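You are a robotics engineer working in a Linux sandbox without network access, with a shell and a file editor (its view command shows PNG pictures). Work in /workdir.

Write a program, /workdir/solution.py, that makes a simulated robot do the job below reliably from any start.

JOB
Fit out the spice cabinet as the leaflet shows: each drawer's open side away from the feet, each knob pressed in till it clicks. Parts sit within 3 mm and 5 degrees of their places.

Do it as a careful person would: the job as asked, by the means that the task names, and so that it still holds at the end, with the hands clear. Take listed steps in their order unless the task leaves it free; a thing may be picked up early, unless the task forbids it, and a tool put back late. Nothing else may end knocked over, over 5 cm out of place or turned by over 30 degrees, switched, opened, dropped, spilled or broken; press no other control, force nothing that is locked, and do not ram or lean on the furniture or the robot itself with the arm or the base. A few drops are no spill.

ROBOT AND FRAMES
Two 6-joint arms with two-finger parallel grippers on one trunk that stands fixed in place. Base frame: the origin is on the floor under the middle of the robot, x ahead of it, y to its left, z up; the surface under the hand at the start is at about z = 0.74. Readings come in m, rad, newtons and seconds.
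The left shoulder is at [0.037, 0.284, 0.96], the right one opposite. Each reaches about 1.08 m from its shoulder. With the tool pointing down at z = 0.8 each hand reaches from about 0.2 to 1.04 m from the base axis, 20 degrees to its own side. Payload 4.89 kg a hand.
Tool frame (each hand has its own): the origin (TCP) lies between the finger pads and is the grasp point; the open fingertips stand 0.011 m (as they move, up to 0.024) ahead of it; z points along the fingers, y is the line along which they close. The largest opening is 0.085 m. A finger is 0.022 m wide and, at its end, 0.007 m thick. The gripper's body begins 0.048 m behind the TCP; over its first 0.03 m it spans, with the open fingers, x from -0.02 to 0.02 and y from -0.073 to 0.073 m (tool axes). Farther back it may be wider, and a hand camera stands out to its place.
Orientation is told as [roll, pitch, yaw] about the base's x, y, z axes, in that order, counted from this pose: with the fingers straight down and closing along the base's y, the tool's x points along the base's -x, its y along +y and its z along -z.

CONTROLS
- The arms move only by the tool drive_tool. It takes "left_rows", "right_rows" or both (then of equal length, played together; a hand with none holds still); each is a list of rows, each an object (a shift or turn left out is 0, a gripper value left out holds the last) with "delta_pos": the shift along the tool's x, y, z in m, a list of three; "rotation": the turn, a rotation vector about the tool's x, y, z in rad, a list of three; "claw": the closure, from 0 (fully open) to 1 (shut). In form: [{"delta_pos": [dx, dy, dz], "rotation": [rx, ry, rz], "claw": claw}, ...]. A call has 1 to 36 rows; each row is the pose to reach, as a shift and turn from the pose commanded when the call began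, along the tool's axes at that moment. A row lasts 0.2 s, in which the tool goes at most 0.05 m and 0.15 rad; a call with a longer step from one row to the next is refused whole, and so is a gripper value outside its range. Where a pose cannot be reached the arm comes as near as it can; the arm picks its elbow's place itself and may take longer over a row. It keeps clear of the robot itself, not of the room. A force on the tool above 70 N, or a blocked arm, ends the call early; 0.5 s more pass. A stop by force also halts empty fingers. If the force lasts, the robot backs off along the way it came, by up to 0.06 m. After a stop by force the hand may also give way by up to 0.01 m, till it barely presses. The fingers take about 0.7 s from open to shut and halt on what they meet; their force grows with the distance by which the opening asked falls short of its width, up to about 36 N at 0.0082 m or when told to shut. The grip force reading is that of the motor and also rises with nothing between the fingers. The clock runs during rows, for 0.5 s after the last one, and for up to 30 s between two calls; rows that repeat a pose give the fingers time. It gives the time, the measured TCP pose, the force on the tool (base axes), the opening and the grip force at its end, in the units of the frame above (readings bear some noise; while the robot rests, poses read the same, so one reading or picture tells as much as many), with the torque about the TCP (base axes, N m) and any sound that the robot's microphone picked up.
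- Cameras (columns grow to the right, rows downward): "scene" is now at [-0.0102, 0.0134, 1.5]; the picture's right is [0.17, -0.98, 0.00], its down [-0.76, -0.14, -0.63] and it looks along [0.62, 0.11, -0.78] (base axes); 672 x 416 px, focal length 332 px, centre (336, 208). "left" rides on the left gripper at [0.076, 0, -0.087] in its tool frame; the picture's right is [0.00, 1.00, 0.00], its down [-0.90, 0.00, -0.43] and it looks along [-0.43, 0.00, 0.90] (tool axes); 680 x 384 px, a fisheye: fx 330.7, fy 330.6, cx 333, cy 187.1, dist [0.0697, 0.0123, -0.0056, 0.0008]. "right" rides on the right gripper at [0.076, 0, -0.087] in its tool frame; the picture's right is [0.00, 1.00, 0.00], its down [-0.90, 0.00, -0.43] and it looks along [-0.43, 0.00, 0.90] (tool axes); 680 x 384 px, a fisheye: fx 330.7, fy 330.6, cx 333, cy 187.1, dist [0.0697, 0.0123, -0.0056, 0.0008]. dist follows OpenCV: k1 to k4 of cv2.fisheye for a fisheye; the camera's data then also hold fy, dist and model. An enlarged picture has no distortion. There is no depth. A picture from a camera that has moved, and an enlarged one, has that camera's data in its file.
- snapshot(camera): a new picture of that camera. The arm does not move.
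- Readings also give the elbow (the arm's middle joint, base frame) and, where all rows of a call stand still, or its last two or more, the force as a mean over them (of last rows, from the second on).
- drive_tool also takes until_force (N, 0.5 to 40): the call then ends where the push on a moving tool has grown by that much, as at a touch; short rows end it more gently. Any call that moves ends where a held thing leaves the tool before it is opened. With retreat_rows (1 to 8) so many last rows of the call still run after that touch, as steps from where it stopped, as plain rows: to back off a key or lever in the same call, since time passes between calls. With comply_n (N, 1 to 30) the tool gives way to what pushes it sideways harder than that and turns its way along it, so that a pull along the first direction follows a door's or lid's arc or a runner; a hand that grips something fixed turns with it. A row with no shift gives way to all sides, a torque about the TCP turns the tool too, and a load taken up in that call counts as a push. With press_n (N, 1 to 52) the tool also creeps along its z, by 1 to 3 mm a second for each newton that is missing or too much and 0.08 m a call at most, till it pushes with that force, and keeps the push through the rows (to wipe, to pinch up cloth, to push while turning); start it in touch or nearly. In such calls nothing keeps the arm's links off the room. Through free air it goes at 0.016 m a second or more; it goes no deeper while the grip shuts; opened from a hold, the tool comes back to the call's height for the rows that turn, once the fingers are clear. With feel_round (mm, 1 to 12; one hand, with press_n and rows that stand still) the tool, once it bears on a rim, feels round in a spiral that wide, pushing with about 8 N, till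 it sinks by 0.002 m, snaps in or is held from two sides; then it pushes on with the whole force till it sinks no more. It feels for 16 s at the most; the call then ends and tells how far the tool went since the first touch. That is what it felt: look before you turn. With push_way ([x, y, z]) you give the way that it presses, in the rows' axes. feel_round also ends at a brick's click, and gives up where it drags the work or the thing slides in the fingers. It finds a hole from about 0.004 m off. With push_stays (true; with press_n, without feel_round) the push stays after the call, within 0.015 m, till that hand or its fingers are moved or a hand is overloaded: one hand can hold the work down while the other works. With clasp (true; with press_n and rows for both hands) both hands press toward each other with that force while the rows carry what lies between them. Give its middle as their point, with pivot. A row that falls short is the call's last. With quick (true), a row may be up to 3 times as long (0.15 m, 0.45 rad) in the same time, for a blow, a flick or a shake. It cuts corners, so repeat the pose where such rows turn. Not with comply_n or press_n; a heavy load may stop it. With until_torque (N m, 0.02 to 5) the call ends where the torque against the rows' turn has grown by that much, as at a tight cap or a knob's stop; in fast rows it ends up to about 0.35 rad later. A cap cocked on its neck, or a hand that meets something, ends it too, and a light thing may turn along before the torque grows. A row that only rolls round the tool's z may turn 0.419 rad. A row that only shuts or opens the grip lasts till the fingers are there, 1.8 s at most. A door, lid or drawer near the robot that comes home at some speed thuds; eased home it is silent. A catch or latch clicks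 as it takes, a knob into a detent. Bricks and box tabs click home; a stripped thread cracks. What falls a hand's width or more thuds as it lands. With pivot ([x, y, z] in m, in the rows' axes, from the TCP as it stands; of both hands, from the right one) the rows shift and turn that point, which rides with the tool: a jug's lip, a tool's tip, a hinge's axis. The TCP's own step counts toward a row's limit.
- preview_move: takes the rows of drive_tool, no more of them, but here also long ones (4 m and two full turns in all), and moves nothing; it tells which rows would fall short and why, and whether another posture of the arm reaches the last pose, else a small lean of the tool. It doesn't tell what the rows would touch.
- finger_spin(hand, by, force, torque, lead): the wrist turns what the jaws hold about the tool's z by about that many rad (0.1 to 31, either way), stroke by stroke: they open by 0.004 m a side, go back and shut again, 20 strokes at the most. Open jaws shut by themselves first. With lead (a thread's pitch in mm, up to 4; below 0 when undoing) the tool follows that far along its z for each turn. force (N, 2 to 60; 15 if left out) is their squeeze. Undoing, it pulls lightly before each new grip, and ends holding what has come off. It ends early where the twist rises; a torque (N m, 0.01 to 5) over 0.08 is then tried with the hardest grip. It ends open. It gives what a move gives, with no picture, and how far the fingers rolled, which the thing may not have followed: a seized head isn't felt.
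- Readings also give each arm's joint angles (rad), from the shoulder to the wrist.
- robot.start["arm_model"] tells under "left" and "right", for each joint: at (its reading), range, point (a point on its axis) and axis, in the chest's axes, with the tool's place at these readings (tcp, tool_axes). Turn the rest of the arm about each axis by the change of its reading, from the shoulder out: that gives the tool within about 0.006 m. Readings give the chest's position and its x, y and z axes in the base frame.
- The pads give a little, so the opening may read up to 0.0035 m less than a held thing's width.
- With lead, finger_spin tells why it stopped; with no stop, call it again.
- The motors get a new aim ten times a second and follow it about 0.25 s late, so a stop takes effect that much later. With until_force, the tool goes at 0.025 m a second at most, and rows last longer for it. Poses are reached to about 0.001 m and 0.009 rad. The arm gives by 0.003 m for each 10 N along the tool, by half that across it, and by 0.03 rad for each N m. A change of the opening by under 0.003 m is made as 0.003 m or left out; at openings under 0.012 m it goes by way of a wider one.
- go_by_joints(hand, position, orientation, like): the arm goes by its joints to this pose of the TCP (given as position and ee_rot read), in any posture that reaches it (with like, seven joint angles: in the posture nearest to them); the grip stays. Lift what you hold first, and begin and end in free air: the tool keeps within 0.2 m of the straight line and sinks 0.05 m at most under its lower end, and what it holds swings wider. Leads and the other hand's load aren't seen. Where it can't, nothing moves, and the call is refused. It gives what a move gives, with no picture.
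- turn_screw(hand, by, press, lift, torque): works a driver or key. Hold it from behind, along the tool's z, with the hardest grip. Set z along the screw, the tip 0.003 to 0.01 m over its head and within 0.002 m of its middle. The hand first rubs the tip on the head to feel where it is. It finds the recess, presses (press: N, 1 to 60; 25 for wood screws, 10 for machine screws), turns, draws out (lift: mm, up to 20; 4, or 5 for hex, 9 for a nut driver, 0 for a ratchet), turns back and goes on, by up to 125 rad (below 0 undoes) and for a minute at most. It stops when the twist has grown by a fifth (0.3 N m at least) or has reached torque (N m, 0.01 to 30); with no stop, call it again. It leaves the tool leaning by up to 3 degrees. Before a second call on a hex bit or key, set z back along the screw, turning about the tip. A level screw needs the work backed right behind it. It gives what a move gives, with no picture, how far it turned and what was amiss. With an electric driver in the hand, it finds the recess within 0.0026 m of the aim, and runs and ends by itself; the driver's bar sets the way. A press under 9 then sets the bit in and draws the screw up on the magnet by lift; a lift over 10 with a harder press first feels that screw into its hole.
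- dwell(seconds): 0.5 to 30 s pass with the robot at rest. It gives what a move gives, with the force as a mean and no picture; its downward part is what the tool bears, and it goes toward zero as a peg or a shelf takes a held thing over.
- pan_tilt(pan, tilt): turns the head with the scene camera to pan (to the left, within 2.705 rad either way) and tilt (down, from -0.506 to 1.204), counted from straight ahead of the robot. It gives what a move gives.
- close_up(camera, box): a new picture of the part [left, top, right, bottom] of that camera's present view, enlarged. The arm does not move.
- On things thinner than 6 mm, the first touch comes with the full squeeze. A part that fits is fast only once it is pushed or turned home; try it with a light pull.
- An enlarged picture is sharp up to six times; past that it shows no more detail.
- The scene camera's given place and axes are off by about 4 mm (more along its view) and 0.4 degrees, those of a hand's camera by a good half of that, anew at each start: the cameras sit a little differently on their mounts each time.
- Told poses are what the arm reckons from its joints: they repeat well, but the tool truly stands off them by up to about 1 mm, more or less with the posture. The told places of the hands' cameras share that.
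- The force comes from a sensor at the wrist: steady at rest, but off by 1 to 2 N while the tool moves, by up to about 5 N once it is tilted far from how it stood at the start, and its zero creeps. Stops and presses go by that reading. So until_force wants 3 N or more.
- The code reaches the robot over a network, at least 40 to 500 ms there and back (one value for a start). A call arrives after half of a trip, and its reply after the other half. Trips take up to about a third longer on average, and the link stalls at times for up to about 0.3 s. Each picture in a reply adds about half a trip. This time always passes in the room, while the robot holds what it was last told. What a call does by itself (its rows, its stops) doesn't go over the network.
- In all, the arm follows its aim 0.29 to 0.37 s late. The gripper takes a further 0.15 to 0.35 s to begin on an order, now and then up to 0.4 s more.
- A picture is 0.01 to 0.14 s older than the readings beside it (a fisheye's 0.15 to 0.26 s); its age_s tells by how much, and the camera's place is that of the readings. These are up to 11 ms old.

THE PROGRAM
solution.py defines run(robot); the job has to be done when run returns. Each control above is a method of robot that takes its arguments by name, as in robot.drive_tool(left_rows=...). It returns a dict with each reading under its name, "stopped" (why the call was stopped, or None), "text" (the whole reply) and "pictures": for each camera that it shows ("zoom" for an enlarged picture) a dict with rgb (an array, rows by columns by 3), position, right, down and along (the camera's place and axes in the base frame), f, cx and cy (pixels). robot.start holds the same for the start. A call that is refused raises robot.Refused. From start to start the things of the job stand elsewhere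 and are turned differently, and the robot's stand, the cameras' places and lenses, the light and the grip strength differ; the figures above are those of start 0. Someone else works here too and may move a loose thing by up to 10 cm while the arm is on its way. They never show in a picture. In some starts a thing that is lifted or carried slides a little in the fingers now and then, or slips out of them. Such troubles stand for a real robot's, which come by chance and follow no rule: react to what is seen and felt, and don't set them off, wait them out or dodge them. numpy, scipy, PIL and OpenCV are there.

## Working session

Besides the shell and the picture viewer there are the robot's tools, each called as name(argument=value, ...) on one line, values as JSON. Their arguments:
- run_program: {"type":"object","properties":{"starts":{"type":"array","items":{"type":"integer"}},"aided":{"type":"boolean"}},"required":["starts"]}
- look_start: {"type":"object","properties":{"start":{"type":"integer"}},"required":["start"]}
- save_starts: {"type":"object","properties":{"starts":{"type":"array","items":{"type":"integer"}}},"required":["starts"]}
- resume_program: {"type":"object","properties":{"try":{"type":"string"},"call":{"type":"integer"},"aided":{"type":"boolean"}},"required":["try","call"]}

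Start 0 reads:
time_s: 0.0
left_position: [0.5211, 0.2057, 1.1109]
left_ee_rot: [0.0, 0.0, 0.0]
left_ft_force: [0.0, 0.0, 0.0]
left_ft_torque: [0.0, 0.0, 0.0]
left_finger_gap: 0.085
left_finger_force: 0.0
left_joint angles: [0.169, 0.0, 0.0, 1.651, 1.653, 1.571, 0.169]
left_elbow: [0.059, 0.4129, 1.3849]
right_position: [0.6369, -0.3078, 1.1206]
right_ee_rot: [0.0, 0.0, 0.002]
right_ft_force: [0.0, 0.0, 0.0]
right_ft_torque: [0.0, 0.0, 0.0]
right_finger_gap: 0.085
right_finger_force: 0.0
right_joint angles: [-0.038, 0.19, 0.0, 1.419, 1.609, 1.571, -0.04]
right_elbow: [0.141, -0.4161, 1.3768]
chest position: [-0.0002, -0.0, 0.9599]
chest axes: [[1.0, 0.0004, 0.0], [-0.0004, 1.0, 0.0], [0.0, 0.0, 1.0]]
head pan, tilt: [0.175, 0.888]
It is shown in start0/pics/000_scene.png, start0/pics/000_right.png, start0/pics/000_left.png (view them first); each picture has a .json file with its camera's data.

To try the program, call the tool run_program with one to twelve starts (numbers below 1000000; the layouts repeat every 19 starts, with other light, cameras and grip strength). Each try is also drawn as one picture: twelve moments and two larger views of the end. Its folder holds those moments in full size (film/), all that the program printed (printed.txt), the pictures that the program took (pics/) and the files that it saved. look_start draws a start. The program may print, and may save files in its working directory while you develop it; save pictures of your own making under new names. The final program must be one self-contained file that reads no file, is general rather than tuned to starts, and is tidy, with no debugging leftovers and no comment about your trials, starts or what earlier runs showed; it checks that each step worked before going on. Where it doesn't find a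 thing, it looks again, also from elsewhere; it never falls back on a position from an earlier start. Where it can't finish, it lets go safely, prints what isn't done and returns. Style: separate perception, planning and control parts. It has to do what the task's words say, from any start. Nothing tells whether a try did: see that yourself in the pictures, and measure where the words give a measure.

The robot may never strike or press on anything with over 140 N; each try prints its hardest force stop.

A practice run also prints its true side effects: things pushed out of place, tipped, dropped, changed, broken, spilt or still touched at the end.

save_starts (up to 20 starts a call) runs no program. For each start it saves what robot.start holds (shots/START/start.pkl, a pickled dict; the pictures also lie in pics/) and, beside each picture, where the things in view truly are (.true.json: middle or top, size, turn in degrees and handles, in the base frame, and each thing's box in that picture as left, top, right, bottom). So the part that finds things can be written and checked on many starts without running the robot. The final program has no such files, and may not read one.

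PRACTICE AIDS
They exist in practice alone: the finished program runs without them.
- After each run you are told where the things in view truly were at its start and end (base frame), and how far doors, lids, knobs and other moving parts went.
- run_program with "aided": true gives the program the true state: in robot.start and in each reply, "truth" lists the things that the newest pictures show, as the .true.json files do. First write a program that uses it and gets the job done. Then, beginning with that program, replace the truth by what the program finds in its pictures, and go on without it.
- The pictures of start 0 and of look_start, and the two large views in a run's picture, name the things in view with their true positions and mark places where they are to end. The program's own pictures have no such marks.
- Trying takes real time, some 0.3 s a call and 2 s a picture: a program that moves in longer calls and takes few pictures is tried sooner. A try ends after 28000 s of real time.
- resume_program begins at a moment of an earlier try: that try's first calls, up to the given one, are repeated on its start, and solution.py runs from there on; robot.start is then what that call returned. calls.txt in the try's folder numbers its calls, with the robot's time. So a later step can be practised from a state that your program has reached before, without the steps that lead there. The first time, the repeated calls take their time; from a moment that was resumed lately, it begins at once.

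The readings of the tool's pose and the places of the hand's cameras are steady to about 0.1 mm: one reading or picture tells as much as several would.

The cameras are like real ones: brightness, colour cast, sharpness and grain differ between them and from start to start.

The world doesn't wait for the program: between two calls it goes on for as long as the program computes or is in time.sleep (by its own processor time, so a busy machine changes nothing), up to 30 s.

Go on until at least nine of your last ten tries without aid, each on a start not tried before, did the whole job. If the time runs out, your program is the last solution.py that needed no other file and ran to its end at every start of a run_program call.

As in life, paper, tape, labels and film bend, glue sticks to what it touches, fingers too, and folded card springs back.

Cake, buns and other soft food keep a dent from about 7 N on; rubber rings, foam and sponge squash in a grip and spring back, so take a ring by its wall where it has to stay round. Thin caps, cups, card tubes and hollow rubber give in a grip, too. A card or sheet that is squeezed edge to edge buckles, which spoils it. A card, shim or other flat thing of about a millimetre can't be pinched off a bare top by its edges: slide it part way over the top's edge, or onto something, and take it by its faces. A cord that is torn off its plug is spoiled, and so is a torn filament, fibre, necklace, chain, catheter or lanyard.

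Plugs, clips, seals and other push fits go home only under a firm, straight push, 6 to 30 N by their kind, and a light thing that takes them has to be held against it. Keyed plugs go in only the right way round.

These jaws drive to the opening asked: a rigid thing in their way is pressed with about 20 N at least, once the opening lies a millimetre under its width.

```bash
cd /workdir; ls -laR . | head -50; cat start0/pics/*.json; nproc; free -g; python3 -V
```

```text
.:
total 16
drwxr-xr-x  4 agent agent 4096 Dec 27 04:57 .
drwxr-xr-x 22 root  root  4096 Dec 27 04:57 ..
drwxr-xr-x  2 agent agent 4096 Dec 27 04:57 pics
drwxr-xr-x  3 agent agent 4096 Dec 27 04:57 start0

./pics:
total 8
drwxr-xr-x 2 agent agent 4096 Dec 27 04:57 .
drwxr-xr-x 4 agent agent 4096 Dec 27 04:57 ..

./start0:
total 12
drwxr-xr-x 3 agent agent 4096 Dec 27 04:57 .
drwxr-xr-x 4 agent agent 4096 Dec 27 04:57 ..
drwxr-xr-x 2 agent agent 4096 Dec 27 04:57 pics

./start0/pics:
total 1204
drwxr-xr-x 2 agent agent   4096 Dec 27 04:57 .
drwxr-xr-x 3 agent agent   4096 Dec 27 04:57 ..
-rw-r--r-- 1 agent agent    271 Jan  1  1970 000_left.json
-rw-r--r-- 1 agent agent 348536 Jan  1  1970 000_left.png
-rw-r--r-- 1 agent agent    270 Jan  1  1970 000_right.json
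-rw-r--r-- 1 agent agent 416081 Jan  1  1970 000_right.png
-rw-r--r-- 1 agent agent    195 Jan  1  1970 000_scene.json
-rw-r--r-- 1 agent agent 438487 Jan  1  1970 000_scene.png
{"position": [0.4467, 0.2053, 1.1989], "right": [-0.0021, 1.0, 0.0004], "down": [0.9028, 0.0018, 0.4301], "along": [0.4301, 0.0012, -0.9028], "f": 330.7, "cx": 333.0, "cy": 187.1, "fy": 330.6, "dist": [0.0697, 0.0123, -0.0056, 0.0008], "model": "fisheye", "age_s": 0.218}{"position": [0.561, -0.3086, 1.2077], "right": [-0.004, 1.0, 0.0004], "down": [0.9025, 0.0034, 0.4307], "along": [0.4307, 0.0021, -0.9025], "f": 330.7, "cx": 333.0, "cy": 187.1, "fy": 330.6, "dist": [0.0697, 0.0123, -0.0056, 0.0008], "model": "fisheye", "age_s": 0.178}{"position": [-0.0102, 0.0134, 1.5], "right": [0.1742, -0.9847, 0.0], "down": [-0.7639, -0.1351, -0.631], "along": [0.6214, 0.1099, -0.7757], "f": 332.4, "cx": 336.0, "cy": 208.0, "age_s": 0.047}2
               total        used        free      shared  buff/cache   available
Mem:               3           0           3           0           0           3
Swap:              0           0           0
Python 3.13.15
```

View /workdir/start0/pics/000_scene.png

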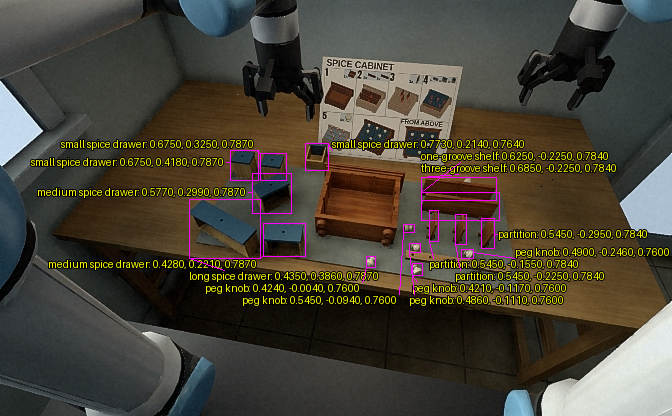

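View /workdir/start0/pics/000_right.png

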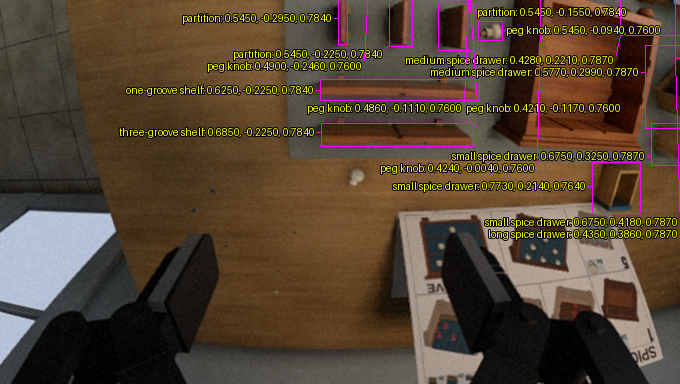

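View /workdir/start0/pics/000_left.png

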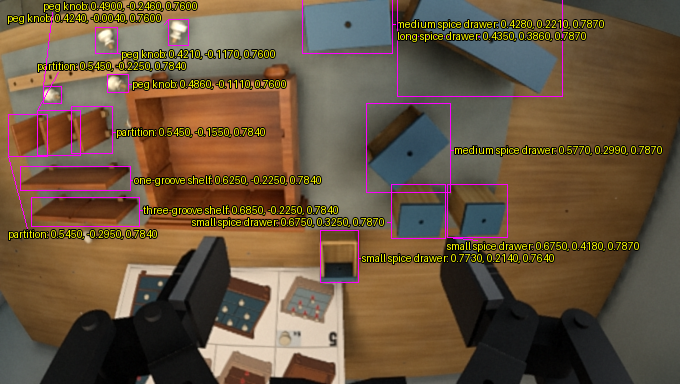

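save_starts(starts=[0,1,2,3,4,5,6,7,8,9,10,11,12,13,14,15,16,17,18])

```text
shots/0: start.pkl, pics/000_scene.true.json, pics/000_right.true.json, pics/000_left.true.json
shots/1: start.pkl, pics/000_scene.true.json, pics/000_right.true.json, pics/000_left.true.json
shots/2: start.pkl, pics/000_scene.true.json, pics/000_right.true.json, pics/000_left.true.json
shots/3: start.pkl, pics/000_scene.true.json, pics/000_right.true.json, pics/000_left.true.json
shots/4: start.pkl, pics/000_scene.true.json, pics/000_right.true.json, pics/000_left.true.json
shots/5: start.pkl, pics/000_scene.true.json, pics/000_right.true.json, pics/000_left.true.json
shots/6: start.pkl, pics/000_scene.true.json, pics/000_right.true.json, pics/000_left.true.json
shots/7: start.pkl, pics/000_scene.true.json, pics/000_right.true.json, pics/000_left.true.json
shots/8: start.pkl, pics/000_scene.true.json, pics/000_right.true.json, pics/000_left.true.json
shots/9: start.pkl, pics/000_scene.true.json, pics/000_right.true.json, pics/000_left.true.json
shots/10: start.pkl, pics/000_scene.true.json, pics/000_right.true.json, pics/000_left.true.json
shots/11: start.pkl, pics/000_scene.true.json, pics/000_right.true.json, pics/000_left.true.json
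shots/12: start.pkl, pics/000_scene.true.json, pics/000_right.true.json, pics/000_left.true.json
shots/13: start.pkl, pics/000_scene.true.json, pics/000_right.true.json, pics/000_left.true.json
shots/14: start.pkl, pics/000_scene.true.json, pics/000_right.true.json, pics/000_left.true.json
shots/15: start.pkl, pics/000_scene.true.json, pics/000_right.true.json, pics/000_left.true.json
shots/16: start.pkl, pics/000_scene.true.json, pics/000_right.true.json, pics/000_left.true.json
shots/17: start.pkl, pics/000_scene.true.json, pics/000_right.true.json, pics/000_left.true.json
shots/18: start.pkl, pics/000_scene.true.json, pics/000_right.true.json, pics/000_left.true.json
```

look_start(start=1)

```text
time_s: 0.0
left_position: [0.5788, 0.2305, 1.0169]
left_ee_rot: [-0.002, 0.0, 0.0]
left_ft_force: [0.0, 0.0, 0.0]
left_ft_torque: [0.0, 0.0, 0.0]
left_finger_gap: 0.0853
left_finger_force: 0.0
left_joint angles: [0.105, 0.15, 0.0, 1.737, 1.885, 1.569, 0.105]
left_elbow: [0.1221, 0.406, 1.38]
right_position: [0.6802, -0.2379, 1.0332]
right_ee_rot: [0.0, 0.0, 0.0]
right_ft_force: [0.0, 0.0, 0.0]
right_ft_torque: [0.0, 0.0, 0.0]
right_finger_gap: 0.0853
right_finger_force: 0.1
right_joint angles: [0.077, 0.358, 0.0, 1.426, 1.784, 1.571, 0.077]
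right_elbow: [0.208, -0.4019, 1.3582]
chest position: [0.0, 0.0001, 0.9601]
chest axes: [[1.0, 0.0, 0.0], [0.0, 1.0, 0.0], [0.0, 0.0, 1.0]]
head pan, tilt: [0.031, 0.92]
pictures: runs/002_start1/pics/000_scene.png, runs/002_start1/pics/000_right.png, runs/002_start1/pics/000_left.png
```

```bash
cd /workdir; cat shots/0/pics/000_scene.true.json; echo; python3 -c "
import pickle
d=pickle.load(open('shots/0/start.pkl','rb'))
for k,v in d.items():
    if k=='pictures':
        for c,p in v.items(): print(c,{a:(b if a!='rgb' else b.shape) for a,b in p.items()})
    else: print(k,repr(v))
"; pip list 2>/dev/null
```

```text
{"time_s": 0.0, "things": [{"name": "three-groove shelf", "centre": [0.685, -0.225, 0.784], "size": [0.193, 0.01, 0.07], "yaw": -90.0, "tilt": 0, "foot_top_z": [0.749, 0.819], "box": [421, 177, 496, 200]}, {"name": "one-groove shelf", "centre": [0.625, -0.225, 0.784], "size": [0.193, 0.01, 0.07], "yaw": -90.0, "tilt": 0, "foot_top_z": [0.749, 0.819], "box": [421, 192, 499, 220]}, {"name": "partition", "centre": [0.545, -0.155, 0.784], "size": [0.006, 0.051, 0.07], "yaw": -90.0, "tilt": 0, "foot_top_z": [0.749, 0.819], "box": [429, 210, 438, 241]}, {"name": "partition", "centre": [0.545, -0.225, 0.784], "size": [0.006, 0.051, 0.07], "yaw": -90.0, "tilt": 0, "foot_top_z": [0.749, 0.819], "box": [455, 214, 466, 244]}, {"name": "partition", "centre": [0.545, -0.295, 0.784], "size": [0.006, 0.051, 0.07], "yaw": -90.0, "tilt": 0, "foot_top_z": [0.749, 0.819], "box": [481, 218, 494, 248]}, {"name": "small spice drawer", "centre": [0.675, 0.418, 0.787], "size": [0.061, 0.051, 0.077], "yaw": -90.0, "tilt": 0, "foot_top_z": [0.749, 0.826], "box": [230, 150, 258, 180]}, {"name": "small spice drawer", "centre": [0.675, 0.325, 0.787], "size": [0.061, 0.051, 0.077],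 "yaw": -90.0, "tilt": 0, "foot_top_z": [0.749, 0.826], "box": [260, 153, 286, 180]}, {"name": "small spice drawer", "centre": [0.773, 0.214, 0.764], "size": [0.061, 0.051, 0.077], "yaw": 91.0, "tilt": 87, "foot_top_z": [0.737, 0.791], "box": [305, 143, 328, 170]}, {"name": "medium spice drawer", "centre": [0.577, 0.299, 0.787], "size": [0.093, 0.051, 0.077], "yaw": 136.0, "tilt": 0, "foot_top_z": [0.749, 0.826], "box": [252, 173, 291, 213]}, {"name": "medium spice drawer", "centre": [0.428, 0.221, 0.787], "size": [0.093, 0.051, 0.077], "yaw": 95.0, "tilt": 0, "foot_top_z": [0.749, 0.826], "box": [263, 223, 305, 256]}, {"name": "long spice drawer", "centre": [0.435, 0.386, 0.787], "size": [0.188, 0.051, 0.077], "yaw": 68.0, "tilt": 0, "foot_top_z": [0.749, 0.826], "box": [189, 199, 260, 258]}, {"name": "peg knob", "centre": [0.421, -0.117, 0.76], "size": [0.021, 0.021, 0.03], "yaw": -84.0, "tilt": 93, "foot_top_z": [0.747, 0.772], "box": [412, 263, 422, 275]}, {"name": "peg knob", "centre": [0.424, -0.004, 0.76], "size": [0.021, 0.021, 0.03], "yaw": 86.0, "tilt": 93, "foot_top_z": [0.747, 0.772], "box": [366, 256, 375, 267]}, {"name": "peg knob", "centre": [0.49, -0.246, 0.76], "size": [0.021, 0.021, 0.03], "yaw": -36.0, "tilt": 93, "foot_top_z": [0.747, 0.772], "box": [461, 249, 473, 258]}, {"name": "peg knob", "centre": [0.486, -0.111, 0.76], "size": [0.021, 0.021, 0.03], "yaw": -41.0, "tilt": 93, "foot_top_z": [0.747, 0.772], "box": [409, 243, 420, 252]}, {"name": "peg knob", "centre": [0.545, -0.094, 0.76], "size": [0.021, 0.021, 0.03], "yaw": 175.0, "tilt": 93, "foot_top_z": [0.747, 0.772], "box": [403, 224, 414, 232]}]}
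stopped None
text 'time_s: 0.0\nleft_position: [0.5211, 0.2057, 1.1109]\nleft_ee_rot: [0.0, 0.0, 0.0]\nleft_ft_force: [0.0, 0.0, 0.0]\nleft_ft_torque: [0.0, 0.0, 0.0]\nleft_finger_gap: 0.085\nleft_finger_force: 0.0\nleft_joint angles: [0.169, 0.0, 0.0, 1.651, 1.653, 1.571, 0.169]\nleft_elbow: [0.059, 0.4129, 1.3849]\nright_position: [0.6369, -0.3078, 1.1206]\nright_ee_rot: [0.0, 0.0, 0.002]\nright_ft_force: [0.0, 0.0, 0.0]\nright_ft_torque: [0.0, 0.0, 0.0]\nright_finger_gap: 0.085\nright_finger_force: 0.0\nright_joint angles: [-0.038, 0.19, 0.0, 1.419, 1.609, 1.571, -0.04]\nright_elbow: [0.141, -0.4161, 1.3768]\nchest position: [-0.0002, -0.0, 0.9599]\nchest axes: [[1.0, 0.0004, 0.0], [-0.0004, 1.0, 0.0], [0.0, 0.0, 1.0]]\nhead pan, tilt: [0.175, 0.888]'
time_s 0.0
left_position [0.5211, 0.2057, 1.1109]
left_ee_rot [0.0, 0.0, 0.0]
left_ft_force [0.0, 0.0, 0.0]
left_ft_torque [0.0, 0.0, 0.0]
left_finger_gap 0.085
left_finger_force 0.0
left_joint angles [0.169, 0.0, 0.0, 1.651, 1.653, 1.571, 0.169]
left_elbow [0.059, 0.4129, 1.3849]
right_position [0.6369, -0.3078, 1.1206]
right_ee_rot [0.0, 0.0, 0.002]
right_ft_force [0.0, 0.0, 0.0]
right_ft_torque [0.0, 0.0, 0.0]
right_finger_gap 0.085
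right_finger_force 0.0
right_joint angles [-0.038, 0.19, 0.0, 1.419, 1.609, 1.571, -0.04]
right_elbow [0.141, -0.4161, 1.3768]
chest position [-0.0002, -0.0, 0.9599]
chest axes [[1.0, 0.0004, 0.0], [-0.0004, 1.0, 0.0], [0.0, 0.0, 1.0]]
head pan, tilt [0.175, 0.888]
scene {'position': array([-0.0102,  0.0134,  1.5   ]), 'right': array([ 0.1742, -0.9847,  0.    ]), 'down': array([-0.7639, -0.1351, -0.631 ]), 'along': array([ 0.6214,  0.1099, -0.7757]), 'f': 332.4, 'cx': 336.0, 'cy': 208.0, 'age_s': 0.047, 'rgb': (416, 672, 3)}
right {'position': array([ 0.561 , -0.3086,  1.2077]), 'right': array([-4.e-03,  1.e+00,  4.e-04]), 'down': array([0.9025, 0.0034, 0.4307]), 'along': array([ 0.4307,  0.0021, -0.9025]), 'f': 330.7, 'cx': 333.0, 'cy': 187.1, 'fy': 330.6, 'dist': array([ 0.0697,  0.0123, -0.0056,  0.0008]), 'model': 'fisheye', 'age_s': 0.178, 'rgb': (384, 680, 3)}
left {'position': array([0.4467, 0.2053, 1.1989]), 'right': array([-2.1e-03,  1.0e+00,  4.0e-04]), 'down': array([0.9028, 0.0018, 0.4301]), 'along': array([ 0.4301,  0.0012, -0.9028]), 'f': 330.7, 'cx': 333.0, 'cy': 187.1, 'fy': 330.6, 'dist': array([ 0.0697,  0.0123, -0.0056,  0.0008]), 'model': 'fisheye', 'age_s': 0.218, 'rgb': (384, 680, 3)}
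arm_model {'left': {'at': [0.16895, 0.00035, 0.0, 1.65195, 1.65195, 1.57027, 0.16895], 'range': [[-2.96706, 2.96706], [-1.65806, 1.95477], [0.0, 0.0], [0.03491, 2.86234], [-1.15192, 4.76475], [-2.96706, 2.96706], [-3.05433, 3.05433]], 'point': [[0.06, 0.42, 0.0], [0.0368, 0.284, 0.0], [0.0368, 0.284, 0.0], [0.059, 0.4131, 0.425], [0.4441, 0.3474, 0.3931], [0.4228, 0.2222, 0.3931], [0.5213, 0.2053, 0.2931]], 'axis': [[0.0, 0.0, -1.0], [0.1681, 0.9858, 0.0], [0.0, 0.0, 0.0], [0.1681, 0.9858, 0.0], [-0.1681, -0.9858, 0.0], [0.9858, -0.1681, -0.0003], [0.0004, 0.0005, 1.0]], 'slides': [False, False, False, False, False, False, False], 'tcp': [0.5212, 0.2053, 0.151], 'tool_axes': [[-1.0, 0.0, 0.0004], [0.0, 1.0, -0.0005], [-0.0004, -0.0005, -1.0]]}, 'right': {'at': [-0.0384, 0.19007, 0.0, 1.41843, 1.60902, 1.5708, -0.04014], 'range': [[-2.96706, 2.96706], [-1.65806, 1.95477], [0.0, 0.0], [0.03491, 2.86234], [-1.15192, 4.76475], [-2.96706, 2.96706], [-3.05433, 3.05433]], 'point': [[0.06, -0.42, 0.0], [0.0653, -0.2821, 0.0], [0.0653, -0.2821, 0.0], [0.1405, -0.4161, 0.4173], [0.532, -0.4311, 0.4026], [0.5368, -0.3042, 0.4026], [0.6368, -0.308, 0.3026]], 'axis': [[0.0, 0.0, 1.0], [0.0383, 0.9993, 0.0], [0.0, 0.0, 0.0], [0.0383, 0.9993, 0.0], [-0.0383, -0.9993, 0.0], [-0.9993, 0.0383, -0.0004], [0.0004, -0.0001, -1.0]], 'slides': [False, False, False, False, False, False, False], 'tcp': [0.6369, -0.308, 0.1606], 'tool_axes': [[-1.0, -0.0019, -0.0004], [-0.0019, 1.0, -0.0001], [0.0004, -0.0001, -1.0]]}}
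```

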